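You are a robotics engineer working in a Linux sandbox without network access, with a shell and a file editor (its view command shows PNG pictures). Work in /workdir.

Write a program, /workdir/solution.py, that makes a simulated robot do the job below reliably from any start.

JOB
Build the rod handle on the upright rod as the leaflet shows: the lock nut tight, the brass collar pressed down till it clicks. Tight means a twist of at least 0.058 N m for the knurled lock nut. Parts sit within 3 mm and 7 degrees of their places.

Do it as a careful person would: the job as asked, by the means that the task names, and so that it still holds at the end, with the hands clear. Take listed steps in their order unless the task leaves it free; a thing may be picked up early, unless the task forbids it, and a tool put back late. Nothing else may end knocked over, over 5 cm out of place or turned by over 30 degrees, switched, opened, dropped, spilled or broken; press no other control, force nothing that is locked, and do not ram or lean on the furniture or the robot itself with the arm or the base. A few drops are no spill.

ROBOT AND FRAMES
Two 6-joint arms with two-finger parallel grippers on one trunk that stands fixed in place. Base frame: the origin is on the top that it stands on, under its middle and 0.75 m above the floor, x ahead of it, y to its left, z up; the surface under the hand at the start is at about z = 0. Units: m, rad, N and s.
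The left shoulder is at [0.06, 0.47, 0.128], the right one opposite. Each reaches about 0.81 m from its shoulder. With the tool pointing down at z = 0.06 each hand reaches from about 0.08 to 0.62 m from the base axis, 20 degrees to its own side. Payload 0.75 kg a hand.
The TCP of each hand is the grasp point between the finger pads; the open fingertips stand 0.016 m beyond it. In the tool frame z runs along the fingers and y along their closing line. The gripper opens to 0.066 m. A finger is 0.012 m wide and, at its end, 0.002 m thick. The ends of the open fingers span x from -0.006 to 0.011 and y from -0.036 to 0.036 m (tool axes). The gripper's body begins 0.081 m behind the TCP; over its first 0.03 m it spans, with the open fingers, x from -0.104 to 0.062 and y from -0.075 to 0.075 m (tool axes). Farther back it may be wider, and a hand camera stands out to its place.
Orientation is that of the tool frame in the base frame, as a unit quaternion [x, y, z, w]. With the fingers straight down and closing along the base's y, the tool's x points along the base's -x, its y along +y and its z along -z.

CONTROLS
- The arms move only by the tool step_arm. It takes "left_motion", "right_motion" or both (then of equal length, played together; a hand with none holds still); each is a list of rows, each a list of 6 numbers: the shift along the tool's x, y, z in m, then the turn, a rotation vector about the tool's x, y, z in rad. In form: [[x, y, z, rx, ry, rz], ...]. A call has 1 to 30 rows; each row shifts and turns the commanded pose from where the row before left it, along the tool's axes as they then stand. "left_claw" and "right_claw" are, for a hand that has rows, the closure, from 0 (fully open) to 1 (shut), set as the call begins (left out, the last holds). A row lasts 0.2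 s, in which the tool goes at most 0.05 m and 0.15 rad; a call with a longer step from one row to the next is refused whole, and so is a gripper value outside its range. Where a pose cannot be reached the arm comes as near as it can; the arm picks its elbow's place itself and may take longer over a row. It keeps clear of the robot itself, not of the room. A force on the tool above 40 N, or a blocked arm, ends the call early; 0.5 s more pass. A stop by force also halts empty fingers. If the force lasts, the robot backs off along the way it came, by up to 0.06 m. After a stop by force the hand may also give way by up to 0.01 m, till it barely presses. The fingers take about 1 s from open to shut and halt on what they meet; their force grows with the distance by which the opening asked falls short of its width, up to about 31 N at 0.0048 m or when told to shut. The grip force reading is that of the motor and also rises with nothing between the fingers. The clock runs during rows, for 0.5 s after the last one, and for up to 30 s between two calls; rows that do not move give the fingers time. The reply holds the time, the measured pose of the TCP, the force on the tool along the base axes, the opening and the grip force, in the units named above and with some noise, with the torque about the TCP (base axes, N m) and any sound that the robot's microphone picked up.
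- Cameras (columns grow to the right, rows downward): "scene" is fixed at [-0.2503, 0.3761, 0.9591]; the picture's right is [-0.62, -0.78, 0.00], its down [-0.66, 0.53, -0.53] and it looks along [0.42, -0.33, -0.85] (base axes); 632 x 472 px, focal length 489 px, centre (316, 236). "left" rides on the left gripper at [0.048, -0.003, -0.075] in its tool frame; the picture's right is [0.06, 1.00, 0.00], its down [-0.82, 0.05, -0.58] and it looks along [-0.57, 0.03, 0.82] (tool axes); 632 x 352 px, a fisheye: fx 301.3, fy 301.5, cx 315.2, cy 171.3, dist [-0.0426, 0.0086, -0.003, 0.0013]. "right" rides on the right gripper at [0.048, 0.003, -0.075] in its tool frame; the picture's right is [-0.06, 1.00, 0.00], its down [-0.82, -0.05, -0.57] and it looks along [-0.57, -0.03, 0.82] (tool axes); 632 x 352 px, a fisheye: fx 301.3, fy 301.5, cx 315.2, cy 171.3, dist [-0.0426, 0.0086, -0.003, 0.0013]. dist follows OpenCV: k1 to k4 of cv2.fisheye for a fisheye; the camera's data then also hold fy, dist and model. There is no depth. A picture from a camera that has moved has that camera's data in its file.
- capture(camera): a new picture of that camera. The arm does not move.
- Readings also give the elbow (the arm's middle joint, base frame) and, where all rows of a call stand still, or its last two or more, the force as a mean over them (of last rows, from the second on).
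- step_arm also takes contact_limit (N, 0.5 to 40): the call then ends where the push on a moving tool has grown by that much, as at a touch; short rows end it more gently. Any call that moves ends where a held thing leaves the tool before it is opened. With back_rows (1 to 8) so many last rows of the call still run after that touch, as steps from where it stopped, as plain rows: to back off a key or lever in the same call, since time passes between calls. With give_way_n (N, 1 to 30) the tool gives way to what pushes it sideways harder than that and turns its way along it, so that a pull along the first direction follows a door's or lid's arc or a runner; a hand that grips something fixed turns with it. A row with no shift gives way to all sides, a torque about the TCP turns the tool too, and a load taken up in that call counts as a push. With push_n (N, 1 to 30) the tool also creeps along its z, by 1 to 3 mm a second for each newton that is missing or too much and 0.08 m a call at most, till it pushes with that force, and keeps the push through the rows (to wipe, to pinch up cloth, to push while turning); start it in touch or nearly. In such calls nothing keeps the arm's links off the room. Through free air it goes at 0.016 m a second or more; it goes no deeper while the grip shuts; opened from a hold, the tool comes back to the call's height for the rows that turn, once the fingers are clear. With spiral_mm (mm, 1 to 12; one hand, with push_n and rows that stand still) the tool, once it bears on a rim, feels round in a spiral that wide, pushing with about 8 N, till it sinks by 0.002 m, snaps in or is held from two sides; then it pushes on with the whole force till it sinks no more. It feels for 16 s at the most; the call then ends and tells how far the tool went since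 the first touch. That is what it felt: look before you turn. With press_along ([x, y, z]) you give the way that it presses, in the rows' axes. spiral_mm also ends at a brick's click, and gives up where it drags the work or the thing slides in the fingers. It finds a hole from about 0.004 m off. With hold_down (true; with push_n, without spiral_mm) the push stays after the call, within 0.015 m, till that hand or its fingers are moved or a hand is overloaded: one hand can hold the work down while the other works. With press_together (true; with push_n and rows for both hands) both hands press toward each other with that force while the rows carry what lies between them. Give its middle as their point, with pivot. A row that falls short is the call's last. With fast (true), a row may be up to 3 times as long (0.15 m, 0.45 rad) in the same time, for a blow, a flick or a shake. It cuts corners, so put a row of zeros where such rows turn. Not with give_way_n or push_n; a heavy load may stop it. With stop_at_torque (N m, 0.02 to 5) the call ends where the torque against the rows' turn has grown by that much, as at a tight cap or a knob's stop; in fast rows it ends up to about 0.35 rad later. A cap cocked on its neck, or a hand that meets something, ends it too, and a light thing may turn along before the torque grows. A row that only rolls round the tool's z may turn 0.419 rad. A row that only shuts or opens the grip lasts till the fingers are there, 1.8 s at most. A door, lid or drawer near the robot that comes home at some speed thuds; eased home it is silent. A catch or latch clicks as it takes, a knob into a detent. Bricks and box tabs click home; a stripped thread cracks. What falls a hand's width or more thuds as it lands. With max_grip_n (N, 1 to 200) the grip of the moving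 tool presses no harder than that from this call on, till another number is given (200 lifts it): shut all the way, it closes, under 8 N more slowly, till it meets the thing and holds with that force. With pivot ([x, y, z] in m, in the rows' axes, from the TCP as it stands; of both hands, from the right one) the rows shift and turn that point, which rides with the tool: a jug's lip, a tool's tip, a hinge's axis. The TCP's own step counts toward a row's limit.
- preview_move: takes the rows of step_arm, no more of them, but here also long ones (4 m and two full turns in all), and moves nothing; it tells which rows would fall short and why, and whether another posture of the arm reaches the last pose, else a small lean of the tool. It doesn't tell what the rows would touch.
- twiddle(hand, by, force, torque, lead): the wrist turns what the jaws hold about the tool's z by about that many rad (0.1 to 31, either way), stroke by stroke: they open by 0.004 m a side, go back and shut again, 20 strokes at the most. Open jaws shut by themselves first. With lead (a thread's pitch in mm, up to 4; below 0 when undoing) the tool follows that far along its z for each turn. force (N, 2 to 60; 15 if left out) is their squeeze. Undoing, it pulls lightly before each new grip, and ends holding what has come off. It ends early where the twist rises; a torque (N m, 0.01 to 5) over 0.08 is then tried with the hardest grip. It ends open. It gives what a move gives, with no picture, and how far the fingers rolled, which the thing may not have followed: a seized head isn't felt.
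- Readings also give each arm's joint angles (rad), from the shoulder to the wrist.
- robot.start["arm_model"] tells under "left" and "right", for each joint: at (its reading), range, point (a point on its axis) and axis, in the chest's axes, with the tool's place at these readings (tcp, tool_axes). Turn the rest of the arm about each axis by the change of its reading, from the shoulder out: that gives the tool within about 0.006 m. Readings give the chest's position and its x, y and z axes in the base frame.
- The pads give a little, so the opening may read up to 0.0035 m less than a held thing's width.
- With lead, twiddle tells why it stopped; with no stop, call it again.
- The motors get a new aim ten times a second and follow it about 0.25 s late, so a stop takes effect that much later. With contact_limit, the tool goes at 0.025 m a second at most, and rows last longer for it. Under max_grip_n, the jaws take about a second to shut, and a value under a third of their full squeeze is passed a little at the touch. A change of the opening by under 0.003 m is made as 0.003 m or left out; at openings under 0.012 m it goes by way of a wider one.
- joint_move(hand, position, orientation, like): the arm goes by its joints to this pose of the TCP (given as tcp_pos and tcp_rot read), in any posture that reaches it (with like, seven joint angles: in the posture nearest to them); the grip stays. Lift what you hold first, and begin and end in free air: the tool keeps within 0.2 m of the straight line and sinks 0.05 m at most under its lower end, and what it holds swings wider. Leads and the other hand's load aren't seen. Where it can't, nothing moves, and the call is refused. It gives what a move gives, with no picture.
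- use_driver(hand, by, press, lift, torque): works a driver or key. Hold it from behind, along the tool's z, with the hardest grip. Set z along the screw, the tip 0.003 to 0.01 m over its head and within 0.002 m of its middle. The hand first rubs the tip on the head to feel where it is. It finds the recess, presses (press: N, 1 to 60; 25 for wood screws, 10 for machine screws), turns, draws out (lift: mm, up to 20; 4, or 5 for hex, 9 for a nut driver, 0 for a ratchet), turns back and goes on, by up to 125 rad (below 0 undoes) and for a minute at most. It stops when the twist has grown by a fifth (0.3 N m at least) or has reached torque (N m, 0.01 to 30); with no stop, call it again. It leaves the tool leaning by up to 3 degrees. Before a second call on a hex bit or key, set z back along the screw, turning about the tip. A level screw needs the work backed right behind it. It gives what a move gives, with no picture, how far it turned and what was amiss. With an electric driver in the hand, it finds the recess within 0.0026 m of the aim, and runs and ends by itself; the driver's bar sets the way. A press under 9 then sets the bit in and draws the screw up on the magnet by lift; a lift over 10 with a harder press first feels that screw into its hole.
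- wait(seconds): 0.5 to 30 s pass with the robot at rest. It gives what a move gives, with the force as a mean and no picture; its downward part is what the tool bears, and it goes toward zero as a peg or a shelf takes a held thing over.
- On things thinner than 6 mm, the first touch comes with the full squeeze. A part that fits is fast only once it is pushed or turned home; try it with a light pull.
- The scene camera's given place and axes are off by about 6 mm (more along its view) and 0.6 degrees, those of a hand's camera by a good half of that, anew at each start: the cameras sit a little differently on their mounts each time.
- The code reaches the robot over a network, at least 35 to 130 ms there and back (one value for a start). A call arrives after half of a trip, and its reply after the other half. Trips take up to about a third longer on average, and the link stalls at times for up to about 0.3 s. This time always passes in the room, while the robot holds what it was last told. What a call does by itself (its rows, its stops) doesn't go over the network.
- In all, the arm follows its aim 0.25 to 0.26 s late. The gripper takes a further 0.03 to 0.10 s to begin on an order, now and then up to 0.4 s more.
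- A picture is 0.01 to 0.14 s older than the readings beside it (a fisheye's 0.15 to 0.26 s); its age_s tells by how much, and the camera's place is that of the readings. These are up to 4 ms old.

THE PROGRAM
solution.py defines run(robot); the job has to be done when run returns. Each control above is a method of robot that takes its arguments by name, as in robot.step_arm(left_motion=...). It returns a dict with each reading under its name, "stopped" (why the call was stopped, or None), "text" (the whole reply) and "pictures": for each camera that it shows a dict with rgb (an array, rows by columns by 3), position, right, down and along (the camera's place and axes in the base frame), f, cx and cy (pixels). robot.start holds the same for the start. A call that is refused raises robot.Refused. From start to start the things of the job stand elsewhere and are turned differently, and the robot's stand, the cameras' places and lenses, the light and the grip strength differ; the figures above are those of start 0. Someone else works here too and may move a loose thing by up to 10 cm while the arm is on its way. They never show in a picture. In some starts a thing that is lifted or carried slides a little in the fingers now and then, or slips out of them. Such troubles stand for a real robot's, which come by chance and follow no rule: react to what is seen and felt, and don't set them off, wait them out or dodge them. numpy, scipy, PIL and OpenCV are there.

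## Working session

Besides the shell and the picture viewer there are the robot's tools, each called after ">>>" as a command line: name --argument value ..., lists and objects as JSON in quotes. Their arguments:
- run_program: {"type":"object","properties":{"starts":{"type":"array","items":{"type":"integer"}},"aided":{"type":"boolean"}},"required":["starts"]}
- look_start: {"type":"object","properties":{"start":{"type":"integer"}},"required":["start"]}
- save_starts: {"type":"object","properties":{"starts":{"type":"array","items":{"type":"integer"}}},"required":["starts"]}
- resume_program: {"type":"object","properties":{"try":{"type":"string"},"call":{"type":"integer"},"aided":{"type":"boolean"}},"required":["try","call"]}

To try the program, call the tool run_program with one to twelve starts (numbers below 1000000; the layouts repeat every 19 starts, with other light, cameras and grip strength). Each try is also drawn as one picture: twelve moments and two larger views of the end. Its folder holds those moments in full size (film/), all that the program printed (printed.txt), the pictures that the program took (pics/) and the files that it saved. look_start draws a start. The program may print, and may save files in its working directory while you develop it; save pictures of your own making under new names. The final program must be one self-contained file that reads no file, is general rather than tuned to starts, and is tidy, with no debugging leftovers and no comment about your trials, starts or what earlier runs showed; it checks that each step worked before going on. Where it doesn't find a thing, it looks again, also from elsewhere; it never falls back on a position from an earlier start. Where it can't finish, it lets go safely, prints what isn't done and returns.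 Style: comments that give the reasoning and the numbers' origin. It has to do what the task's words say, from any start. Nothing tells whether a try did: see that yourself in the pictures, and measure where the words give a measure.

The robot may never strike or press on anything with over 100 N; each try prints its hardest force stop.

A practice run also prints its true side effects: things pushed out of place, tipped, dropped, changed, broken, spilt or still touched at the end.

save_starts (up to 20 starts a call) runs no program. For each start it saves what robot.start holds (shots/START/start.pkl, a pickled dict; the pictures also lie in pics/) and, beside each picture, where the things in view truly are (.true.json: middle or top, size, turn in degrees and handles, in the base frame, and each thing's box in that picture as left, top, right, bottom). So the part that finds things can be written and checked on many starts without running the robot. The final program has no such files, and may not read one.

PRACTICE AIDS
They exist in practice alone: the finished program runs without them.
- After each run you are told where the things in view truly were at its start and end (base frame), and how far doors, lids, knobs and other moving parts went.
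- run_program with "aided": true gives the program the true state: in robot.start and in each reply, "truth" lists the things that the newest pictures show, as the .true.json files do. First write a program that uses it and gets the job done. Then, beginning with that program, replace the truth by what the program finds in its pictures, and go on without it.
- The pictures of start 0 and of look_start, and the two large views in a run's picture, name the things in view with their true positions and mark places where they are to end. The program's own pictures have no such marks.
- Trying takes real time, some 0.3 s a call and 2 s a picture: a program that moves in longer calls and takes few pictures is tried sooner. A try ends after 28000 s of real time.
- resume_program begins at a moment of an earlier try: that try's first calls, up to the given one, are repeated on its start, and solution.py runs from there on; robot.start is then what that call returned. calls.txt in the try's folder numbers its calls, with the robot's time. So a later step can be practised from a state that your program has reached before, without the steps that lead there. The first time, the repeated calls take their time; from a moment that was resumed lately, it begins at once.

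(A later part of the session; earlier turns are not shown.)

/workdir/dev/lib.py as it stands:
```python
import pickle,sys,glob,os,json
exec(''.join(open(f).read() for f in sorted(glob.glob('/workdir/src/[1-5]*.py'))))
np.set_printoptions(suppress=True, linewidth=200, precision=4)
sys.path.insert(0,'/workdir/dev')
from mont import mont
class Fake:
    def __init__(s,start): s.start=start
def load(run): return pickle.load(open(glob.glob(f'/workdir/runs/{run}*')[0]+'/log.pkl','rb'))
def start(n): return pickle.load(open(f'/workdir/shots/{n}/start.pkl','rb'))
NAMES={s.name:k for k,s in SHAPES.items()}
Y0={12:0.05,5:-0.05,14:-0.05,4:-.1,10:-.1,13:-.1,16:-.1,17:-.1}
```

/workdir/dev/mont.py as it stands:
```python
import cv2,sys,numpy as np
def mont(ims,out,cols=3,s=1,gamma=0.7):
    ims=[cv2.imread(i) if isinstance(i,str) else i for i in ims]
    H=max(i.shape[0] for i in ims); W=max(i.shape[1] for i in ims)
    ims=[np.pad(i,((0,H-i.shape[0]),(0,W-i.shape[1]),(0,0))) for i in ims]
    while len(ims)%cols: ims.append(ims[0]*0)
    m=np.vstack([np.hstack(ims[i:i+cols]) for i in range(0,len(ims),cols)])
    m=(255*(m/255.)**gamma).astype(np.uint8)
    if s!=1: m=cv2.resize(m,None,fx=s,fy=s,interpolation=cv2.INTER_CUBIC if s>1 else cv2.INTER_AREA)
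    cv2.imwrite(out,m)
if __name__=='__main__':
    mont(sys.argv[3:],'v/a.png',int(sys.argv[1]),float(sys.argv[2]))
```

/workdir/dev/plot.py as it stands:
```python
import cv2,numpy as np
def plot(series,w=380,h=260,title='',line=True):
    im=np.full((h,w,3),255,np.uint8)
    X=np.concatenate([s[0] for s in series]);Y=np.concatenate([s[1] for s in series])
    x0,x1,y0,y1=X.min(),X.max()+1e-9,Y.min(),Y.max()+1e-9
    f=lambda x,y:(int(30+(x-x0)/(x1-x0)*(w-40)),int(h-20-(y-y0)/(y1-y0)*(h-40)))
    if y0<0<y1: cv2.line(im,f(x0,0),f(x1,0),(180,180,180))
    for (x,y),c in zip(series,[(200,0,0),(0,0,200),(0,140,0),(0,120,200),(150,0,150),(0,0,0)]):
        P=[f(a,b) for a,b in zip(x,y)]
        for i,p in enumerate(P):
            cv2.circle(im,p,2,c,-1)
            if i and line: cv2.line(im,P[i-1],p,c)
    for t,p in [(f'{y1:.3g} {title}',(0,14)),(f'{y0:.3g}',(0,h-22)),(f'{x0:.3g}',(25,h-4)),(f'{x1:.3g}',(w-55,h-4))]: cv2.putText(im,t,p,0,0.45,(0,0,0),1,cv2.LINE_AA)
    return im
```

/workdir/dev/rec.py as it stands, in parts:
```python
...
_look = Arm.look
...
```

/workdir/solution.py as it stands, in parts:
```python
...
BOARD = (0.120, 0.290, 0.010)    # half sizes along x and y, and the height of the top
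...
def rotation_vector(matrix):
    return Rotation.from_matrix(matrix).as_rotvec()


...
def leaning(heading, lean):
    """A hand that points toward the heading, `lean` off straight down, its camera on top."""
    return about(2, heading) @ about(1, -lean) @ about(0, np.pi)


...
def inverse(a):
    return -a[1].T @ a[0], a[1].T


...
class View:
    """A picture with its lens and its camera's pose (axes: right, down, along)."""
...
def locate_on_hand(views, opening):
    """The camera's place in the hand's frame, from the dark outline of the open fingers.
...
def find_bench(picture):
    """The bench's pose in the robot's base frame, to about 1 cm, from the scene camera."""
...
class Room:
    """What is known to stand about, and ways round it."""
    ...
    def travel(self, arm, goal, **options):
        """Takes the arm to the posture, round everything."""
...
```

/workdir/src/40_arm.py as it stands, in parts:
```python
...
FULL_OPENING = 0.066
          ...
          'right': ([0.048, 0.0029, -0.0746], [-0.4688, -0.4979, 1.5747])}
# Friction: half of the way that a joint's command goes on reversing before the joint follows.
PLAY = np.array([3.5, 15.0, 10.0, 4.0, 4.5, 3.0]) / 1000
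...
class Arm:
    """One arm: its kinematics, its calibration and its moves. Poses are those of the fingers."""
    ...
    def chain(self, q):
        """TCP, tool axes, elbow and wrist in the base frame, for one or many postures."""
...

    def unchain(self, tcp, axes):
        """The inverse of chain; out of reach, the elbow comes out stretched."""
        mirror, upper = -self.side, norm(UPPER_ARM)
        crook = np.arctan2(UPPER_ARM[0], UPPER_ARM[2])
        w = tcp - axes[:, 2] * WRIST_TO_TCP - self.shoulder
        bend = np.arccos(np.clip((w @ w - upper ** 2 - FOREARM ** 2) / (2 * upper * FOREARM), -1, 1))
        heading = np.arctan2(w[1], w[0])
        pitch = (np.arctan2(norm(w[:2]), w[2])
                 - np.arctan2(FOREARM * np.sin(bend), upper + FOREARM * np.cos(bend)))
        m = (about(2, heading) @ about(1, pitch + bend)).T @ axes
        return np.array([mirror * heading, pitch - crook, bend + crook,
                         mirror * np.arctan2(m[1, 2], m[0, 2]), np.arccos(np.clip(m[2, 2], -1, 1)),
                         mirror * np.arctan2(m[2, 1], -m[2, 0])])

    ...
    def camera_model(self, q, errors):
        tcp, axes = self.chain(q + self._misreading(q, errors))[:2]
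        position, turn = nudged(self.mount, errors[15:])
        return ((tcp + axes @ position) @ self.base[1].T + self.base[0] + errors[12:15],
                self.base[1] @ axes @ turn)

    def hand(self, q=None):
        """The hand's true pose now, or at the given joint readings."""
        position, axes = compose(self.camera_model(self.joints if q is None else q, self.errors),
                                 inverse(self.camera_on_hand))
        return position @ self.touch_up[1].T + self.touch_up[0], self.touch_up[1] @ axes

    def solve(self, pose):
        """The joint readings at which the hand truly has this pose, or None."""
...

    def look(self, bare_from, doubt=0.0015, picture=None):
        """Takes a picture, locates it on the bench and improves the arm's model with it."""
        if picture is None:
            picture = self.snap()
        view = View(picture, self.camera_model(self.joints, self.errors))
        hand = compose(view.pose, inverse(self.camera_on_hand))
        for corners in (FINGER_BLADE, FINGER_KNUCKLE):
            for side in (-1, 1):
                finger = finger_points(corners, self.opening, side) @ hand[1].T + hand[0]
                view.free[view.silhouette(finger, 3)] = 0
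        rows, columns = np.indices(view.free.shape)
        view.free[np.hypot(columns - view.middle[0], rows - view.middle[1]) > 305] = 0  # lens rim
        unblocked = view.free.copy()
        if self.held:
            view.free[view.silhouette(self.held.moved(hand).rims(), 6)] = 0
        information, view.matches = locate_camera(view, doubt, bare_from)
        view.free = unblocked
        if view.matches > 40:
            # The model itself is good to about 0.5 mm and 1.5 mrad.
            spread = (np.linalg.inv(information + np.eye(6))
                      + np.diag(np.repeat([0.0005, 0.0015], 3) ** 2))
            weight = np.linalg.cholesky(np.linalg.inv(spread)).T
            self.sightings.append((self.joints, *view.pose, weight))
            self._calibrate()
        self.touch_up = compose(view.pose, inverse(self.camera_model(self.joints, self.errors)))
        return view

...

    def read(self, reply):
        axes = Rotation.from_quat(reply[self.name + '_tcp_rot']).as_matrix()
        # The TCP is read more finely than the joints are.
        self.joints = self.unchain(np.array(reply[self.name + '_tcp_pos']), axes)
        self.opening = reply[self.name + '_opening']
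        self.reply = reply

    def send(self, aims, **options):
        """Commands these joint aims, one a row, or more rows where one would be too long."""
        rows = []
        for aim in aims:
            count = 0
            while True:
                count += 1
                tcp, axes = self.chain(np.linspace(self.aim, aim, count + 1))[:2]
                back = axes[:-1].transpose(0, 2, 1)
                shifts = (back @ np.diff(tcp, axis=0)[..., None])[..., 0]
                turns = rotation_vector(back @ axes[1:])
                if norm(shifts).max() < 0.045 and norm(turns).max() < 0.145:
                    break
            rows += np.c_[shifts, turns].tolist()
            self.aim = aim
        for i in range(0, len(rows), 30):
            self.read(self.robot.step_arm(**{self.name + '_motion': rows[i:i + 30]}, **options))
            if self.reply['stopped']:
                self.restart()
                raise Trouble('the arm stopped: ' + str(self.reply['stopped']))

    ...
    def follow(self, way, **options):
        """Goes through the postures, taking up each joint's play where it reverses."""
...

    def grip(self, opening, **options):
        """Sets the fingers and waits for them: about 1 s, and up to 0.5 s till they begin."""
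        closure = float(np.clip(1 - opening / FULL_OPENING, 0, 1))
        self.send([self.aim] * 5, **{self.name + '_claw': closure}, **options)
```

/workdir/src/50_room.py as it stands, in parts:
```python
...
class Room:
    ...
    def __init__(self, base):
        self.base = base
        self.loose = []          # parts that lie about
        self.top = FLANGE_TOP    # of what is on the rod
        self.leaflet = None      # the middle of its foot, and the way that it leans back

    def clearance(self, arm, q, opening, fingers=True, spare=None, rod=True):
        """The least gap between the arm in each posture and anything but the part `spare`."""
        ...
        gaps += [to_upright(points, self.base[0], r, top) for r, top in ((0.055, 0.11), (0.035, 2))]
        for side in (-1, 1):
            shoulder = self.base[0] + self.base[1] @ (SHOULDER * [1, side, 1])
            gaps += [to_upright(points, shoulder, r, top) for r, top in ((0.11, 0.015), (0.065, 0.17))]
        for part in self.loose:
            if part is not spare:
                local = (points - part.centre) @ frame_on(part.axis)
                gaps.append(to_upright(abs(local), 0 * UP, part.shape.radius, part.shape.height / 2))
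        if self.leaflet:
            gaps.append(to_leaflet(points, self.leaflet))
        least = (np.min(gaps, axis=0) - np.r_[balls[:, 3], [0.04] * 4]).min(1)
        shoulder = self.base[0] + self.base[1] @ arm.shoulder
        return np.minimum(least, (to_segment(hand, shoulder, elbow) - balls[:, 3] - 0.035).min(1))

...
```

```bash
cd /workdir && cut -d']' -f2- runs/012_start9/debug.txt | sed 's/-0\. /0 /g; s/\. / /g; s/  */ /g'
```

```text
 wait moved [ 1.5 2 2.6 5.1 -3.1 -1.1] lag [-3.6 -0.3 13.2 15.6 -5.6 -1.7]
 wait moved [ 1 -1 2.6 -0.6 -2.2 1.6] lag [-4.6 0.7 10.6 16.3 -3.4 -3.3]
 [0 0 0 0 0 0.] 1 moved [ 0.7 1 -1.7 -2.7 1.9 2.2] lag [-5.2 -0.3 12.3 18.9 -5.2 -5.5]
 [0 0 0 0 0 0.] 1 moved [ 0.2 -0.2 1.2 0.2 -1 -0.5] lag [-5.5 -0.2 11.1 18.7 -4.3 -5.1]
 [0 0 0 0 0 0.] 5 moved [-0.6 -0.1 2.1 2.9 -1.1 -2.4] lag [-4.9 -0.1 9 15.8 -3.1 -2.6]
 [0 0 0 0 0 0.] 5 moved [ 0.4 0.1 1.2 0.2 -1.3 -0.5] lag [-5.3 -0.3 7.9 15.6 -1.9 -2.1]
 [0 0 0 0 2 0.] 1 moved [ 0 0 0.3 0.1 -0.3 -0.2] lag [-5.3 -0.3 7.5 15.5 0.4 -1.9]
 [0 0 0 0 2 0.] 1 moved [0 2.3 -2.6 -0.4 4 1.6] lag [-5.2 -2.6 10.2 15.9 -1.6 -3.4]
 [0 0 0 0 2 0.] 1 moved [ 0.7 -1.8 3.5 0.8 -4.3 -0.3] lag [-5.9 -0.8 6.6 15.1 4.7 -3.1]
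 [0 0 0 0 2 0.] 1 moved [-1.3 0 0.1 1.9 5.2 -1.3] lag [-4.6 -0.8 6.5 13.2 1.5 -1.8]
 [0 0 0 0 2 0.] 1 moved [ 0.4 -0.2 0.7 -0.7 -0.9 1.8] lag [-5 -0.6 5.9 13.9 4.5 -3.7]
 [0 0 0 0 2 0.] 1 moved [-0.7 1 -0.8 0.9 2.4 -2 ] lag [-4.2 -1.6 6.6 13 4 -1.7]
 [0 0 0 0 2 0.] 1 moved [ 0.9 -1.5 2.7 -0.9 0 2.5] lag [-5.1 -0.1 3.9 13.9 6 -4.2]
 [0 0 0 0 2 0.] 1 moved [-0.2 1.1 -1.1 -0.1 2 0.5] lag [-4.9 -1.3 5 14 6.1 -4.7]
 [0 0 0 0 -2 -0.] 1 moved [ 0.2 0 0.4 -0.3 0.3 -1 ] lag [-5.1 -1.2 4.6 14.3 3.8 -3.7]
 [0 0 0 0 -2 -0.] 1 moved [-0.2 0.2 -0.5 0 0.4 0 ] lag [-4.8 -1.4 5.1 14.3 1.4 -3.7]
 [0 0 0 0 -2 -0.] 1 moved [0 -0.4 1.1 0.6 -1.2 0.4] lag [-4.8 -1 4 13.7 0.6 -4.1]
 [0 0 0 0 -2 -0.] 1 moved [-0.2 1.1 -1.7 -0.3 2.5 0.9] lag [-4.6 -2.1 5.8 14 -3.9 -5 ]
 [0 0 0 0 -2 -0.] 1 moved [-0.1 -0.3 0.7 0.2 -0.2 -0.4] lag [-4.4 -1.8 5.1 13.8 -5.7 -4.7]
 [0 0 0 0 -2 -0.] 1 moved [ 0.8 -0.6 1.7 -1.6 -11.8 -0.3] lag [-5.2 -1.2 3.4 15.4 4.1 -4.4]
 [0 0 0 0 -2 -0.] 1 moved [-0.1 -0.3 1 0.3 -0.5 -0.6] lag [-5.1 -1 2.4 15.1 2.6 -3.8]
 [0 0 0 0 -2 -0.] 1 moved [-1.1 1.2 -0.8 2.4 2.4 -1.1] lag [-4 -2.1 3.2 12.7 -1.8 -2.7]
 [0 0 0 2 0 0.] 1 moved [ 0.9 -0.1 -0.3 -2.5 -0.4 1.5] lag [-4.8 -2.1 3.5 17.2 -1.4 -4.3]
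 [0 0 0 2 0 0.] 1 moved [ 0.1 -0.7 0.9 7.5 -1.9 -3.3] lag [-4.9 -1.3 2.6 11.7 0.5 -1 ]
 [0 0 0 2 0 0.] 1 moved [-1.3 1.4 -1 2.5 2.5 -1.2] lag [-3.6 -2.7 3.5 11.1 -2 0.3]
 [0 0 0 2 0 0.] 1 moved [-0.1 -0.3 0.7 0.2 -0.2 -0.4] lag [-3.4 -2.4 2.9 13 -1.8 0.7]
 [0 0 0 2 0 0.] 1 moved [ 0 0 0.3 0.1 -0.3 -0.2] lag [-3.4 -2.4 2.6 14.9 -1.5 0.9]
 [0 0 0 2 0 0.] 1 moved [ 0.3 1 -1.2 1.7 -2.7 2 ] lag [-3.8 -3.4 3.8 15.2 1.2 -1.1]
 [0 0 0 2 0 0.] 1 moved [ 1.3 -0.7 0.6 -3.4 -1.2 3.7] lag [-5.1 -2.7 3.2 20.6 2.4 -4.7]
 [0 0 0 2 0 0.] 1 moved [-0.7 0.2 0.9 7.8 1.5 -3.2] lag [-4.4 -2.9 2.3 14.8 0.9 -1.5]
 [0 0 0 -2 0 -0.] 1 moved [ 0 0 0.6 0.2 -0.5 -0.5] lag [-4.4 -2.9 1.6 12.6 1.4 -1.1]
 [0 0 0 -2 0 -0.] 1 moved [-0.7 -1.6 2.4 0.3 -3 0.8] lag [-3.7 -1.3 -0.8 10.3 4.5 -1.9]
 [0 0 0 -2 0 -0.] 1 moved [-0.1 0.4 -0.3 0.5 0.9 -2.9] lag [-3.6 -1.8 -0.5 7.8 3.5 1 ]
 [0 0 0 -2 0 -0.] 1 moved [-0.4 0.8 -0.8 0 2 0.3] lag [-3.2 -2.6 0.2 5.8 1.5 0.7]
 [0 0 0 -2 0 -0.] 1 moved [-1 0.3 0.2 -6.1 0.4 -0.6] lag [-2.2 -2.9 0 9.9 1.1 1.2]
 [0 0 0 -2 0 -0.] 1 moved [ 0 0 0.3 0.1 -0.3 -0.2] lag [-2.2 -2.9 -0.3 7.8 1.4 1.5]
 [0 0 0 -2 0 -0.] 1 moved [-0.1 -0.3 0.7 0.2 -0.2 -0.4] lag [-2.1 -2.7 -0.9 5.6 1.6 1.9]
 [0 0 0 -2 0 -0.] 1 moved [ 0.9 -0.6 0.2 -2.7 -1.5 0 ] lag [-3 -2 -1.1 6.3 3.1 1.9]
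 [2 0 0 0 0 0.] 1 moved [-1.7 1.6 -0.7 3.5 2.7 -3.8] lag [ 0.7 -3.6 -0.4 2.8 0.4 5.6]
 [2 0 0 0 0 0.] 1 moved [ 2.7 -0.5 -0.1 -3.3 -1.3 3.3] lag [ 0.1 -3.1 -0.3 6 1.7 2.3]
 [2 0 0 0 0 0.] 1 moved [ 4.3 1.2 -1.4 -2.3 0.1 3.8] lag [-2.3 -4.2 1.1 8.3 1.6 -1.5]
 [2 0 0 0 0 0.] 1 moved [-0.1 -0.3 0.7 0.2 -0.2 -0.4] lag [-0.1 -4 0.5 8.1 1.8 -1.1]
 [2 0 0 0 0 0.] 1 moved [ 3.1 -0.7 1.5 -0.3 -0.3 1 ] lag [-1.2 -3.3 -1.1 8.4 2.2 -2.1]
 [2 0 0 0 0 0.] 1 moved [ 3 0.1 0.3 -0.8 0.7 0.3] lag [-2.2 -3.4 -1.3 9.2 1.5 -2.5]
 [2 0 0 0 0 0.] 1 moved [ 0.4 0.5 -0.9 -0.6 0.7 -0.3] lag [-0.6 -3.9 -0.5 9.9 0.8 -2.2]
 [2 0 0 0 0 0.] 1 moved [ 2.5 0.5 -0.4 -1 0.3 2.8] lag [-1.1 -4.4 -0.1 10.9 0.5 -5 ]
 [-2 0 0 0 0 -0.] 1 moved [ 0.1 0.3 -0.7 -0.2 0.2 0.4] lag [-3.2 -4.7 0.6 11.1 0.3 -5.4]
 [-2 0 0 0 0 -0.] 1 moved [ 1.5 -1.4 0.8 -3.4 -2.8 3.4] lag [-6.7 -3.3 -0.2 14.5 3.1 -8.8]
 [-2 0 0 0 0 -0.] 1 moved [-0.3 0.2 -0.2 0.1 0.2 -0.2] lag [-8.4 -3.5 -0.1 14.4 2.9 -8.6]
 [-2 0 0 0 0 -0.] 1 moved [-3.4 0.7 -0.6 2.1 2.3 -5 ] lag [-7 -4.2 0.5 12.3 0.6 -3.6]
 [-2 0 0 0 0 -0.] 1 moved [-3 0 0.1 -0.8 -0.3 -2.9] lag [-6 -4.1 0.4 13.1 0.8 -0.7]
 [-2 0 0 0 0 -0.] 1 moved [-2 -0.2 0.3 0 0.7 0 ] lag [-6 -4 0.1 13 0.1 -0.7]
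 [-2 0 0 0 0 -0.] 1 moved [-3.8 -0.9 0.1 1.2 3 -2.8] lag [-4.2 -3 0 11.9 -2.9 2.1]
 [-2 0 0 0 0 -0.] 1 moved [-1.4 0.4 -0.3 2.6 -5.4 3.2] lag [-4.8 -3.4 0.3 9.3 2.5 -1 ]
 [0 0 0 0 2 0.] 4 moved [-0.2 1.2 -2.3 -2.5 2.7 1.7] lag [-4.6 -4.6 2.6 11.8 1.8 -2.8]
 [0 0 0 0 2 0.] 4 moved [-0.3 -1.7 3.2 1.9 -1.1 0 ] lag [-4.2 -2.9 -0.6 9.9 5 -2.8]
 [0 0 0 0 2 0.] 4 moved [-0.2 1.5 -1.2 -0.4 2.4 -0.6] lag [-4 -4.4 0.6 10.3 4.6 -2.2]
 [0 0 0 0 2 0.] 4 moved [-0.1 -0.2 1.6 0.5 -1 -1.1] lag [-3.9 -4.2 -1 9.8 7.6 -1.2]
 [0 0 0 0 2 0.] 4 moved [-1 0 0.4 0.7 1.4 0.4] lag [-3 -4.2 -1.5 9.1 8.2 -1.6]
 [0 0 0 0 2 0.] 4 moved [ 0.1 0.2 -0.8 -0.3 8.6 -3.9] lag [-3 -4.4 -0.7 9.4 1.6 2.3]
 [0 0 0 0 -2 -0.] 4 moved [-0.3 0.4 -1.2 -0.3 2.7 1 ] lag [-2.8 -4.8 0.5 9.8 -3.1 1.2]
 [0 0 0 0 -2 -0.] 4 moved [ 2.7 0.2 -0.3 -6.1 -5.1 7.4] lag [-5.5 -4.9 0.8 15.9 0 -6.2]
 [0 0 0 0 -2 -0.] 4 moved [ 0 0 -0.6 -0.2 0.5 0.4] lag [-5.5 -4.9 1.4 16.1 -2.5 -6.6]
 [0 0 0 0 -2 -0.] 4 moved [ 0.1 0.3 -0.7 -0.2 0.2 0.4] lag [-5.7 -5.2 2.1 16.2 -4.8 -7 ]
 [0 0 0 0 -2 -0.] 4 moved [ 0 -0.2 0 0.1 -1.7 -0.6] lag [-5.7 -5 2 16.1 -5 -6.4]
 [0 0 0 0 -2 -0.] 4 moved [ 0.5 0.2 -1.4 -0.8 -2.2 3.3] lag [-6.2 -5.2 3.4 16.9 -4.8 -9.7]
 [ 0 0 0 0 0 100.] 1 moved [-0.5 -1.1 2.2 2.1 -3.5 95.6] lag [-5.6 -4.1 1.2 14.8 -1.3 -5.3]
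 wait moved [-1.1 0.2 -0.1 2.5 0.7 -1.6] lag [-4.5 -4.2 1.3 12.3 -2 -3.7]
 [0 0 0 0 0 0.] 1 moved [ 1.4 0.1 -1 -3.6 -0.4 4.2] lag [-5.9 -4.3 2.4 15.9 -1.6 -8 ]
 [0 0 0 0 0 0.] 5 moved [-0.2 0.2 -0.5 0 0.4 0 ] lag [-5.6 -4.5 2.9 16 -2 -8 ]
 [ 0 0 0 0 0 100.] 1 moved [-0.6 0 1 2 -2.7 90.8] lag [-5.1 -4.5 1.9 14 0.7 1.2]
 wait moved [ 0.7 1.5 -2.8 -3.2 1.6 5.6] lag [-5.8 -6 4.7 17.2 -0.9 -4.4]
 [0 0 0 0 0 0.] 1 moved [0 0 0 0 0 0.] lag [-5.8 -6 4.7 17.2 -0.9 -4.4]
 [0 0 0 0 0 0.] 5 moved [0 0 0 0 0 0.] lag [-5.8 -6 4.7 17.2 -0.9 -4.4]
 [ 0 0 0 0 0 100.] 1 moved [-0.7 -1.2 2.3 4.6 -2.4 93 ] lag [-5.1 -4.7 2.4 12.6 1.5 2.6]
 wait moved [ 0 -0.4 0.7 0.3 -1 1 ] lag [-5.1 -4.3 1.7 12.3 2.4 1.6]
 [0 0 0 0 0 0.] 1 moved [-0.2 0.2 -0.2 0.1 0.2 -0.2] lag [-4.8 -4.5 1.9 12.2 2.3 1.8]
 [0 0 0 0 0 0.] 5 moved [-1.2 1.4 -1.5 2.4 3.2 -2.2] lag [-3.7 -5.9 3.4 9.8 -1 4 ]
```

```bash
cd /workdir && cat > dev/a8.py <<'E'
exec(open('dev/lib.py').read())
L=load('012'); a=Arm(Fake(start(9)),'left',(np.zeros(3),np.eye(3)))
for e in L[2:42]+L[-12:]:
    r=e['r']; q=np.delete(r['left_joint angles'],2); a.read(r)
    print(q,r['left_tcp_pos'],r['left_tcp_rot'],((a.chain(q)[0]-r['left_tcp_pos'])*1e3).round(1))
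E
python3 dev/a8.py
```

```text
[ 1.042 -0.047  1.63   0.646  1.107  2.1  ] [0.1857, 0.0416, 0.2833] [-0.531, 0.76, -0.212, -0.309] [-0.2  0.2 -0.4]
[ 1.042 -0.047  1.63   0.648  1.107  2.1  ] [0.1854, 0.0417, 0.2828] [-0.532, 0.76, -0.212, -0.309] [-0.2 -0.1  0.3]
[ 1.042 -0.047  1.632  0.648  1.107  2.1  ] [0.1854, 0.0417, 0.2826] [-0.532, 0.76, -0.211, -0.308] [-0.3  0.2 -0.3]
[ 1.042 -0.047  1.632  0.648  1.107  2.1  ] [0.1853, 0.0417, 0.2823] [-0.532, 0.76, -0.211, -0.308] [-0.2  0.2  0. ]
[ 1.044 -0.045  1.632  0.648  1.105  2.101] [0.1852, 0.0417, 0.2819] [-0.532, 0.76, -0.211, -0.309] [-0.5 -0.6 -0.3]
[ 1.044 -0.045  1.634  0.648  1.105  2.101] [0.1851, 0.0416, 0.2815] [-0.532, 0.76, -0.211, -0.309] [-0.6 -0.2 -0.7]
[ 1.044 -0.045  1.634  0.648  1.105  2.101] [0.1851, 0.0416, 0.2814] [-0.532, 0.76, -0.211, -0.309] [-0.6 -0.2 -0.6]
[ 1.044 -0.045  1.634  0.648  1.105  2.101] [0.185, 0.0415, 0.2811] [-0.532, 0.76, -0.209, -0.309] [-0.5 -0.1 -0.3]
[ 1.044 -0.045  1.634  0.648  1.105  2.101] [0.1848, 0.0415, 0.2809] [-0.532, 0.759, -0.21, -0.309] [-0.3 -0.1 -0.1]
[ 1.044 -0.045  1.635  0.649  1.108  2.1  ] [0.1844, 0.0422, 0.2807] [-0.532, 0.76, -0.208, -0.31] [-0.5 -0.4 -0.4]
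[ 1.044 -0.045  1.635  0.649  1.108  2.101] [0.1844, 0.0422, 0.2805] [-0.533, 0.76, -0.208, -0.31] [-0.5 -0.4 -0.2]
[ 1.044 -0.045  1.635  0.649  1.108  2.101] [0.1844, 0.0423, 0.2803] [-0.532, 0.76, -0.207, -0.31] [-0.5 -0.5  0. ]
[ 1.044 -0.045  1.635  0.649  1.112  2.1  ] [0.1838, 0.0428, 0.2798] [-0.533, 0.76, -0.206, -0.31] [-0.4 -0.5  0.3]
[ 1.042 -0.045  1.637  0.649  1.112  2.1  ] [0.1838, 0.0428, 0.2796] [-0.533, 0.76, -0.205, -0.31] [ 0.3  0.  -0.3]
[ 1.042 -0.045  1.637  0.649  1.112  2.1  ] [0.1837, 0.0429, 0.2794] [-0.533, 0.761, -0.205, -0.31] [ 0.4 -0.1 -0.1]
[ 1.042 -0.045  1.637  0.649  1.112  2.1  ] [0.1838, 0.0429, 0.2795] [-0.533, 0.761, -0.205, -0.31] [ 0.3 -0.1 -0.2]
[ 1.042 -0.044  1.637  0.649  1.114  2.1  ] [0.1838, 0.0429, 0.2794] [-0.533, 0.76, -0.205, -0.31] [ 0.1  0.1 -0.7]
[ 1.042 -0.044  1.637  0.649  1.114  2.1  ] [0.1838, 0.0429, 0.2794] [-0.533, 0.76, -0.204, -0.31] [ 0.1  0.1 -0.7]
[ 1.042 -0.044  1.637  0.649  1.114  2.1  ] [0.1838, 0.043, 0.2793] [-0.533, 0.76, -0.204, -0.31] [ 0.1 -0.  -0.6]
[ 1.042 -0.044  1.637  0.649  1.103  2.101] [0.1851, 0.0418, 0.2795] [-0.534, 0.759, -0.209, -0.309] [ 0.3 -0.2 -0. ]
[ 1.042 -0.044  1.637  0.649  1.103  2.101] [0.1851, 0.0419, 0.2793] [-0.534, 0.759, -0.209, -0.309] [ 0.3 -0.3  0.2]
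[ 1.042 -0.044  1.637  0.649  1.105  2.101] [0.1851, 0.0419, 0.2792] [-0.534, 0.759, -0.208, -0.31] [ 0.  -0.1  0.1]
[ 1.042 -0.044  1.637  0.649  1.105  2.101] [0.1851, 0.0419, 0.2791] [-0.534, 0.759, -0.208, -0.309] [ 0.  -0.1  0.2]
[ 1.042 -0.044  1.637  0.656  1.105  2.096] [0.1843, 0.0413, 0.28] [-0.533, 0.758, -0.209, -0.312] [-0.  -0.   0.1]
[ 1.042 -0.044  1.639  0.656  1.105  2.096] [0.1844, 0.0413, 0.2799] [-0.533, 0.758, -0.208, -0.313] [-0.3  0.3 -0.6]
[ 1.042 -0.044  1.639  0.656  1.105  2.096] [0.1844, 0.0414, 0.2798] [-0.533, 0.758, -0.208, -0.313] [-0.3  0.2 -0.5]
[ 1.042 -0.044  1.639  0.656  1.105  2.096] [0.1844, 0.0414, 0.2797] [-0.533, 0.758, -0.208, -0.313] [-0.3  0.2 -0.4]
[ 1.042 -0.044  1.639  0.66   1.101  2.1  ] [0.1846, 0.0406, 0.2801] [-0.534, 0.757, -0.209, -0.314] [-0.4  0.2 -0.1]
[ 1.042 -0.044  1.639  0.66   1.1    2.1  ] [0.1845, 0.0407, 0.2799] [-0.535, 0.757, -0.209, -0.313] [-0.2 -0.1  0.2]
[ 1.042 -0.044  1.641  0.665  1.1    2.098] [0.1836, 0.0405, 0.2802] [-0.534, 0.756, -0.208, -0.316] [-0.   0.  -0.3]
[ 1.042 -0.044  1.641  0.667  1.1    2.098] [0.1836, 0.0405, 0.28] [-0.534, 0.756, -0.208, -0.316] [-0.3 -0.1  0.1]
[ 1.04  -0.044  1.641  0.667  1.1    2.096] [0.184, 0.0407, 0.28] [-0.535, 0.755, -0.209, -0.316] [ 0.2 -0.1  0.1]
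[ 1.04  -0.044  1.641  0.667  1.1    2.094] [0.1839, 0.0407, 0.2799] [-0.534, 0.756, -0.209, -0.316] [ 0.3 -0.1  0.2]
[ 1.04  -0.044  1.641  0.667  1.1    2.094] [0.1839, 0.0408, 0.2797] [-0.534, 0.756, -0.208, -0.316] [ 0.3 -0.2  0.4]
[ 1.04  -0.044  1.642  0.66   1.1    2.096] [0.185, 0.0414, 0.2788] [-0.534, 0.757, -0.208, -0.313] [-0.1 -0.1  0.1]
[ 1.04  -0.044  1.642  0.658  1.1    2.096] [0.185, 0.0414, 0.2787] [-0.534, 0.757, -0.208, -0.313] [0.2 0.  0. ]
[ 1.04  -0.044  1.642  0.658  1.1    2.096] [0.185, 0.0415, 0.2786] [-0.534, 0.757, -0.208, -0.313] [ 0.2 -0.1  0.1]
[ 1.04  -0.044  1.642  0.658  1.1    2.094] [0.1851, 0.0415, 0.2786] [-0.534, 0.758, -0.209, -0.312] [ 0.1 -0.1  0.1]
[ 1.04  -0.044  1.642  0.658  1.1    2.094] [0.1852, 0.0415, 0.2784] [-0.533, 0.758, -0.208, -0.313] [-0.  -0.1  0.3]
[ 1.042 -0.044  1.642  0.658  1.1    2.094] [0.1846, 0.0413, 0.2784] [-0.533, 0.758, -0.208, -0.312] [-0.3 -0.1  0.3]
[ 1.044 -0.042  1.641  0.649  1.105  2.201] [0.1847, 0.0418, 0.2774] [-0.572, 0.731, -0.19, -0.319] [-0.6  0.  -0.5]
[ 1.044 -0.042  1.639  0.649  1.105  2.203] [0.1848, 0.0418, 0.2776] [-0.572, 0.731, -0.19, -0.32] [-0.6 -0.2  0.1]
[ 1.044 -0.042  1.639  0.649  1.105  2.203] [0.1848, 0.0417, 0.2776] [-0.573, 0.731, -0.19, -0.319] [-0.6 -0.1  0.1]
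[ 1.044 -0.042  1.639  0.649  1.103  2.203] [0.1849, 0.0417, 0.2777] [-0.573, 0.731, -0.19, -0.319] [-0.4 -0.4  0.1]
[ 1.044 -0.042  1.639  0.649  1.101  2.299] [0.1852, 0.0414, 0.2777] [-0.606, 0.703, -0.176, -0.328] [-0.4 -0.3  0.3]
[ 1.044 -0.042  1.639  0.649  1.101  2.299] [0.1854, 0.0412, 0.2777] [-0.607, 0.702, -0.175, -0.327] [-0.6 -0.1  0.3]
[ 1.044 -0.042  1.639  0.649  1.101  2.299] [0.1854, 0.0412, 0.2777] [-0.607, 0.702, -0.175, -0.327] [-0.6 -0.1  0.3]
[ 1.044 -0.042  1.639  0.648  1.101  2.3  ] [0.1854, 0.0412, 0.2777] [-0.607, 0.702, -0.175, -0.327] [-0.5 -0.1  0.2]
[ 1.044 -0.042  1.639  0.651  1.101  2.393] [0.1852, 0.0411, 0.278] [-0.64, 0.672, -0.16, -0.337] [-0.6 -0.2  0.2]
[ 1.042 -0.042  1.639  0.653  1.101  2.395] [0.1852, 0.0411, 0.278] [-0.64, 0.671, -0.16, -0.337] [-0.  -0.1  0.4]
[ 1.042 -0.042  1.639  0.653  1.101  2.395] [0.1853, 0.0411, 0.278] [-0.64, 0.671, -0.16, -0.337] [-0.1 -0.1  0.4]
[ 1.042 -0.042  1.639  0.653  1.101  2.395] [0.1853, 0.0411, 0.278] [-0.64, 0.672, -0.159, -0.338] [-0.1 -0.1  0.4]
```

```bash
cd /workdir && python3 - <<'E'
s=open('src/40_arm.py').read()
old=s[s.index("    def read(self, reply):"):s.index("    def send(self")]
new='''    def read(self, reply):
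        """Takes the readings in. The joint angles are rounded to 0.1 degrees, so they are
        refined with the TCP's position (good to 0.05 mm) and its turn (1.2 mrad)."""
        q = np.delete(reply[self.name + '_joint angles'], 2)  # the third is a placeholder
        tcp, axes = self.chain(q)[:2]
        turn = Rotation.from_quat(reply[self.name + '_tcp_rot']).as_matrix() @ axes.T
        weight = 0.0006 / np.repeat([0.00005, 0.0012], 3)
        slope = self.jacobian(q) * weight[:, None]
        miss = np.r_[reply[self.name + '_tcp_pos'] - tcp, rotation_vector(turn)] * weight
        self.joints = q + np.linalg.solve(slope.T @ slope + np.eye(6), slope.T @ miss)
        self.opening = reply[self.name + '_opening']
        self.reply = reply

'''
s=s.replace(old,new)
s=s.replace('''    def unchain(self''','''    def jacobian(self, q):
        """The TCP's shift and turn (rows) for a rad of each joint (columns)."""
        tcp, axes = self.chain(q + np.eye(7, 6) * 1e-6)[:2]
        return np.c_[tcp[:6] - tcp[6], rotation_vector(axes[:6] @ axes[6].T)].T / 1e-6

    def unchain(self''')
open('src/40_arm.py','w').write(s)
E
cat > dev/e5.py <<'E'
def run(robot):
    D=np.radians
    base=inverse(find_bench(robot.start['pictures']['scene'])); room=Room(base); a=Arm(robot,'left',base); b=Arm(robot,'right',base)
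    room.travel(b,b.solve((np.array([0.08,-0.47,0.3]),leaning(np.pi,0))))
    room.travel(a,a.solve((np.array([0,0.03,0.30]),leaning(D(-110),D(45)))))
    E=np.eye(6); out=[]
    for j,d,n in((0,1,18),(1,2,28),(2,2,22),(3,2,16),(4,2,16)):
        R=[]
        for s in(1,-1,1):
            for i in range(n if len(R)>8 else 9): a.send([a.aim+E[j]*s*d/1e3]); R.append((a.aim[j],a.joints[j]))
        out.append(np.array(R))
    pickle.dump(out,open('out.pkl','wb'))
E
cat src/[1-5]*.py dev/e5.py dev/rec.py > solution.py
```

```text
(no output)
```

>>> run_program --starts '[9]' --aided true

```text
start 9: the program ran to its end; ended at 200 s after 247 calls; force stops 0; side effects: none; picture: runs/013_start9/film.png
truly, at the start (base frame, m): rubber butt ring middle [0.208, 0.194, 0.016], turned -106.0 degrees; pale cork ring middle [0.151, 0.155, 0.016], turned -173.0 degrees; pale cork ring middle [0.277, 0.255, 0.016], turned -11.0 degrees; dark cork ring middle [0.034, 0.162, 0.006], turned 71.0 degrees; pale cork ring middle [0.335, 0.115, 0.006], turned 176.0 degrees; dark cork ring middle [0.088, 0.233, 0.016], turned -105.0 degrees; reel seat middle [0.285, -0.074, 0.043], turned 75.0 degrees; sliding hood middle [0.205, -0.253, 0.017], turned 115.0 degrees; dark cork ring middle [0.279, 0.077, 0.016], turned 3.0 degrees; pale cork ring middle [0.03, 0.324, 0.006], turned 59.0 degrees; cork nose cone middle [0.275, -0.208, 0.02], turned 70.0 degrees; knurled lock nut middle [0.097, -0.215, 0.016], turned -88.0 degrees; brass collar middle [0.205, -0.144, 0.015], turned -143.0 degrees; leaflet middle [0.478, -0.275, 0.133], turned -94.0 degrees; paint box middle [0.449, -0.69, 0.008], turned -175.0 degrees; art brush middle [0.644, -0.682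, 0.126], turned 108.0 degrees
truly, at the end (base frame, m): rubber butt ring middle [0.208, 0.194, 0.016], turned -106.0 degrees; pale cork ring middle [0.151, 0.155, 0.016], turned -173.0 degrees; pale cork ring middle [0.277, 0.255, 0.016], turned -11.0 degrees; dark cork ring middle [0.034, 0.162, 0.006], turned 71.0 degrees; pale cork ring middle [0.335, 0.115, 0.006], turned 176.0 degrees; dark cork ring middle [0.088, 0.233, 0.016], turned -105.0 degrees; reel seat middle [0.285, -0.074, 0.043], turned 75.0 degrees; sliding hood middle [0.205, -0.253, 0.017], turned 115.0 degrees; dark cork ring middle [0.279, 0.077, 0.016], turned 3.0 degrees; pale cork ring middle [0.03, 0.324, 0.006], turned 59.0 degrees; cork nose cone middle [0.275, -0.208, 0.02], turned 70.0 degrees; knurled lock nut middle [0.097, -0.215, 0.016], turned -88.0 degrees; brass collar middle [0.205, -0.144, 0.015], turned -143.0 degrees; rod stand middle [0.183, 0.0, 0.125], turned -90.0 degrees; rod work board middle [0.183, 0.0, 0.008], turned -90.0 degrees; leaflet middle [0.478, -0.275, 0.133], turned -94.0 degrees
```

```bash
cd /workdir && python3 - <<'E'
exec(open('dev/lib.py').read())
from plot import plot
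O=pickle.load(open('runs/013_start9/out.pkl','rb'))
mont([plot([((R[:,0]-R[0,0])*1e3,(R[:,1]-R[0,1])*1e3)],title=str(j)) for j,R in enumerate(O)],'v/a.png',3,1,1)
E
```

```text
(no output)
```

View /workdir/v/a.png

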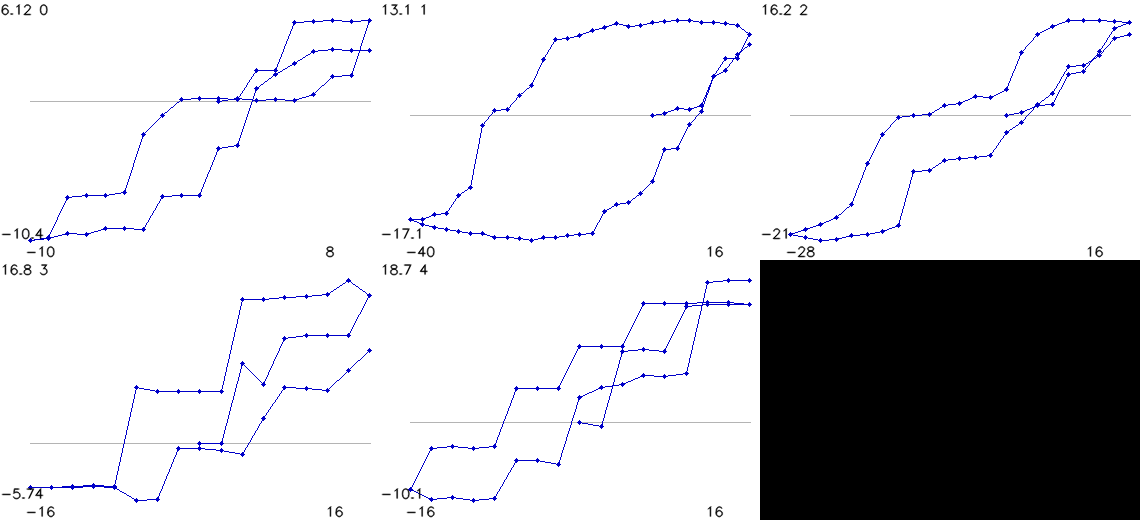

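```bash
cd /workdir && python3 - <<'E'
s=open('dev/e5.py').read()
s=s.replace("a.send([a.aim+E[j]*s*d/1e3]);","t=a.aim+E[j]*s*d/1e3; a.send([t-E[1]*0.010*(s if j==1 else 1),t]);")
open('dev/e5.py','w').write(s)
E
cat src/[1-5]*.py dev/e5.py dev/rec.py > solution.py
```

```text
(no output)
```

>>> run_program --starts '[9]' --aided true

```text
start 9: the program ran to its end; ended at 251 s after 247 calls; force stops 0; side effects: none; picture: runs/014_start9/film.png
truly, at the start (base frame, m): rubber butt ring middle [0.208, 0.194, 0.016], turned -106.0 degrees; pale cork ring middle [0.151, 0.155, 0.016], turned -173.0 degrees; pale cork ring middle [0.277, 0.255, 0.016], turned -11.0 degrees; dark cork ring middle [0.034, 0.162, 0.006], turned 71.0 degrees; pale cork ring middle [0.335, 0.115, 0.006], turned 176.0 degrees; dark cork ring middle [0.088, 0.233, 0.016], turned -105.0 degrees; reel seat middle [0.285, -0.074, 0.043], turned 75.0 degrees; sliding hood middle [0.205, -0.253, 0.017], turned 115.0 degrees; dark cork ring middle [0.279, 0.077, 0.016], turned 3.0 degrees; pale cork ring middle [0.03, 0.324, 0.006], turned 59.0 degrees; cork nose cone middle [0.275, -0.208, 0.02], turned 70.0 degrees; knurled lock nut middle [0.097, -0.215, 0.016], turned -88.0 degrees; brass collar middle [0.205, -0.144, 0.015], turned -143.0 degrees; leaflet middle [0.478, -0.275, 0.133], turned -94.0 degrees; paint box middle [0.449, -0.69, 0.008], turned -175.0 degrees; art brush middle [0.644, -0.682, 0.126], turned 108.0 degrees
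truly, at the end (base frame, m): rubber butt ring middle [0.208, 0.194, 0.016], turned -106.0 degrees; pale cork ring middle [0.151, 0.155, 0.016], turned -173.0 degrees; pale cork ring middle [0.277, 0.255, 0.016], turned -11.0 degrees; dark cork ring middle [0.034, 0.162, 0.006], turned 71.0 degrees; pale cork ring middle [0.335, 0.115, 0.006], turned 176.0 degrees; dark cork ring middle [0.088, 0.233, 0.016], turned -105.0 degrees; reel seat middle [0.285, -0.074, 0.043], turned 75.0 degrees; sliding hood middle [0.205, -0.253, 0.017], turned 115.0 degrees; dark cork ring middle [0.279, 0.077, 0.016], turned 3.0 degrees; pale cork ring middle [0.03, 0.324, 0.006], turned 59.0 degrees; cork nose cone middle [0.275, -0.208, 0.02], turned 70.0 degrees; knurled lock nut middle [0.097, -0.215, 0.016], turned -88.0 degrees; brass collar middle [0.205, -0.144, 0.015], turned -143.0 degrees; rod stand middle [0.183, 0.0, 0.125], turned -90.0 degrees; rod work board middle [0.183, 0.0, 0.008], turned -90.0 degrees; leaflet middle [0.478, -0.275, 0.133], turned -94.0 degrees
```

```bash
cd /workdir && python3 - <<'E'
exec(open('dev/lib.py').read())
from plot import plot
O=pickle.load(open('runs/014_start9/out.pkl','rb'))
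mont([plot([((R[:,0]-R[0,0])*1e3,(R[:,1]-R[0,1])*1e3)],title=str(j)) for j,R in enumerate(O)],'v/a.png',3,1,1)
E
```

```text
(no output)
```

View /workdir/v/a.png

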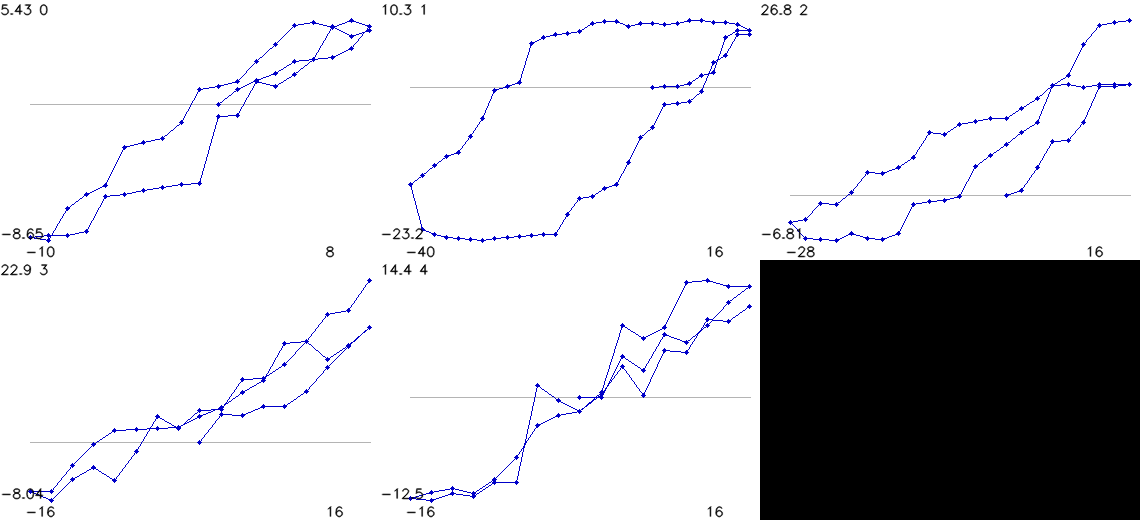

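```bash
cd /workdir && cat > src/60_job.py <<'E'


# ---------------------------------------------------------------------------------------------
# The job
# ---------------------------------------------------------------------------------------------

PARKED = np.array([0.0, -0.5, 1.75, 0.0, 1.88, 0.0])  # high, ahead of the arm's own shoulder
OPEN_VIEW = np.radians(8)  # the fingers leave most free this far above the camera's axis


class Job:
    def __init__(self, robot):
        self.robot = robot
        nowhere = (np.zeros(3), np.eye(3))
        self.arms = [Arm(robot, name, nowhere) for name in ('left', 'right')]
        self.room = Room(nowhere)
        self.out = set()  # the arms that are not parked

    # Getting about ----------------------------------------------------------------------------

    def go(self, arm, posture, opening=None):
        """Travels with one arm, the other one out of the way."""
        for other in self.out - {arm}:
            self.room.travel(other, PARKED)
        self.out = {arm}
        self.room.travel(arm, posture, **({} if opening is None else arm.claw(opening)))

    def viewpoint(self, arm, target, distance, heading, slant=0.2):
        """A free posture from which the camera sees the target, near to the heading asked."""
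        for turn in (0, 0.3, -0.3, 0.6, -0.6, 1.0, -1.0, 1.5, -1.5):
            for more in (0, 0.25, -0.25):
                ray = leaning(heading + turn, slant + more)[:, 2]
                axes = leaning(heading + turn, slant + more + CAMERA_DIP - OPEN_VIEW)
                q = arm.solve((target - ray * distance - axes @ arm.camera_on_hand[0], axes))
                if q is not None and self.room.clearance(arm, q[None], FULL_OPENING)[0] > 0.035:
                    return q
        return None

    def look_at(self, arm, target, distance, heading, slant=0.2):
        q = self.viewpoint(arm, np.array(target, float), distance, heading, slant)
        if q is None:
            return []
        self.go(arm, q, FULL_OPENING)
        return [arm.look(self.room.top)]

    # Finding things ---------------------------------------------------------------------------

    def begin(self):
        """Clears the scene camera's view, finds the bench and calibrates both arms on it."""
        for arm in self.arms:
            arm.follow([arm.joints - [0, 0.3, 0.1, 0, 0, 0], PARKED], **arm.claw(FULL_OPENING))
        scene = self.robot.capture(camera='scene')['pictures']['scene']
        self.room.base = inverse(find_bench(scene))
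        views = []
        for arm in self.arms:
            arm.base = self.room.base
        for arm in self.arms:
            s = arm.side
            views += self.look_at(arm, (0, 0, 0), 0.42, -s * 1.9, 0.3)
            for x, y, heading in ((0.03, 0.07, 3.1), (0.03, 0.19, 3.2), (0.03, 0.31, 3.3),
                                  (0.15, 0.19, 2.2), (0.02, 0.17, 2.0), (-0.11, 0.19, 2.2)):
                views += self.look_at(arm, (x, s * y, 0), 0.29, -s * heading)
        return views


def run(robot):
    job = Job(robot)
    job.begin()
    job.go(job.arms[1], PARKED)
    robot.capture(camera='scene')
E
python3 - <<'E'
s=open('src/40_arm.py').read()
s=s.replace('''    def look(self, bare_from, doubt=0.0015, picture=None):
        """Takes a picture, locates it on the bench and improves the arm's model with it."""
        if picture is None:
            picture = self.snap()
''','''    def look(self, bare_from):
        """Takes a picture, locates it on the bench and improves the arm's model with it."""
        picture = self.snap()
        if not self.sightings:
            first = self.robot.start['pictures'][self.name]
            self.camera_on_hand = locate_on_hand([View(p, self.mount) for p in (picture, first)],
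                                                 self.opening)
        doubt = max(0.015 / (1 + len(self.sightings)), 0.0015)
''')
s=s.replace('''    def grip(self, opening, **options):
        """Sets the fingers and waits for them: about 1 s, and up to 0.5 s till they begin."""
        closure = float(np.clip(1 - opening / FULL_OPENING, 0, 1))
        self.send([self.aim] * 5, **{self.name + '_claw': closure}, **options)
''','''    def claw(self, opening):
        return {self.name + '_claw': float(np.clip(1 - opening / FULL_OPENING, 0, 1))}

    def grip(self, opening, **options):
        """Sets the fingers and waits for them: about 1 s, and up to 0.5 s till they begin."""
        self.send([self.aim] * 5, **self.claw(opening), **options)
''')
s=s.replace("# Friction: half","CAMERA_DIP = np.radians(35)  # how far it looks in toward the fingers\n# Friction: half")
open('src/40_arm.py','w').write(s)
s=open('src/50_room.py').read()
s=s.replace('''        self.leaflet = None      # the middle of its foot, and the way that it leans back
''','''        # The middle of the leaflet's foot and the way that it leans back. Till it is found, it
        # is taken to stand right behind the board.
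        self.leaflet = (np.array([BOARD[0] + 0.02, -0.2, 0]), np.array([1.0, 0, 0]))
''').replace('''        if self.leaflet:
            gaps.append(to_leaflet''','''        gaps.append(to_leaflet''')
open('src/50_room.py','w').write(s)
s=open('dev/rec.py').read()
s=s.replace('''def look(self, bare_from, doubt=0.0015, picture=None):
    if picture is None: picture = self.snap()
    before = self.camera_model(self.joints, self.errors)
    v = _look(self, bare_from, doubt, picture)
''','''_snap = Arm.snap
def snap(self):
    self._pic = _snap(self); self._before = self.camera_model(self.joints, self.errors); return self._pic
Arm.snap = snap
def look(self, bare_from):
    v = _look(self, bare_from); picture, before = self._pic, self._before
''')
open('dev/rec.py','w').write(s)
E
cat > dev/t2.py <<'E'
exec(open('dev/lib.py').read()); exec(open('src/60_job.py').read())
for n in range(19):
    st=start(n); j=Job(Fake(st)); base=(np.array([-0.183,-Y0.get(n,0),0]),np.eye(3)); j.room.base=base; o=[]
    for a in j.arms:
        a.base=base; q1=a.joints-[0,.3,.1,0,0,0]
        W=np.vstack([np.linspace(a.joints,q1,10),np.linspace(q1,PARKED,20)])
        c=j.room.clearance(a,W,0.066); o+=[c[0].round(3),c.min().round(3),a.hand(W)[0][10:,2].min().round(3)]
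        s=a.side
        o.append(''.join('x' if j.viewpoint(a,np.array([x,s*y,0.]),d,-s*h) is None else '.' for x,y,h,d in((0,0,1.9,.42),(0.03,0.07,3.1,.29),(0.03,0.19,3.2,.29),(0.03,0.31,3.3,.29),(0.15,0.19,2.2,.29),(0.02,0.17,2.0,.29),(-0.11,0.19,2.2,.29))))
    print(n,*o)
E
python3 dev/t2.py; cat src/[1-6]*.py dev/rec.py > solution.py
```

```text
0 0.152 0.152 0.314 ....... 0.064 0.064 0.314 .......
1 0.154 0.154 0.314 ....... 0.062 0.062 0.314 .......
2 0.163 0.163 0.314 ....... 0.069 0.069 0.314 .......
3 0.205 0.167 0.314 ....... 0.01 0.01 0.314 .......
4 0.116 0.116 0.314 ....... 0.065 0.065 0.314 .......
5 0.127 0.127 0.314 ....... 0.065 0.065 0.314 .......
6 0.201 0.167 0.314 ....... 0.01 0.01 0.314 .......
7 0.204 0.167 0.314 ....... 0.064 0.064 0.314 .......
8 0.204 0.167 0.314 ....... 0.063 0.063 0.314 .......
9 0.179 0.167 0.314 ....... 0.01 0.01 0.314 .......
10 0.188 0.167 0.314 ....... 0.16 0.149 0.314 .......
11 0.187 0.167 0.314 ....... 0.01 0.01 0.314 .......
12 0.174 0.167 0.314 ....... 0.029 0.029 0.314 .......
13 0.124 0.124 0.314 ....... 0.064 0.064 0.314 .......
14 0.069 0.069 0.314 ....... 0.066 0.066 0.314 .......
15 0.191 0.167 0.314 ....... 0.064 0.064 0.314 .......
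16 0.189 0.167 0.314 ....... 0.131 0.131 0.314 .......
17 0.108 0.108 0.314 ....... 0.065 0.065 0.314 .......
18 0.207 0.167 0.314 ....... 0.01 0.01 0.314 .......
```

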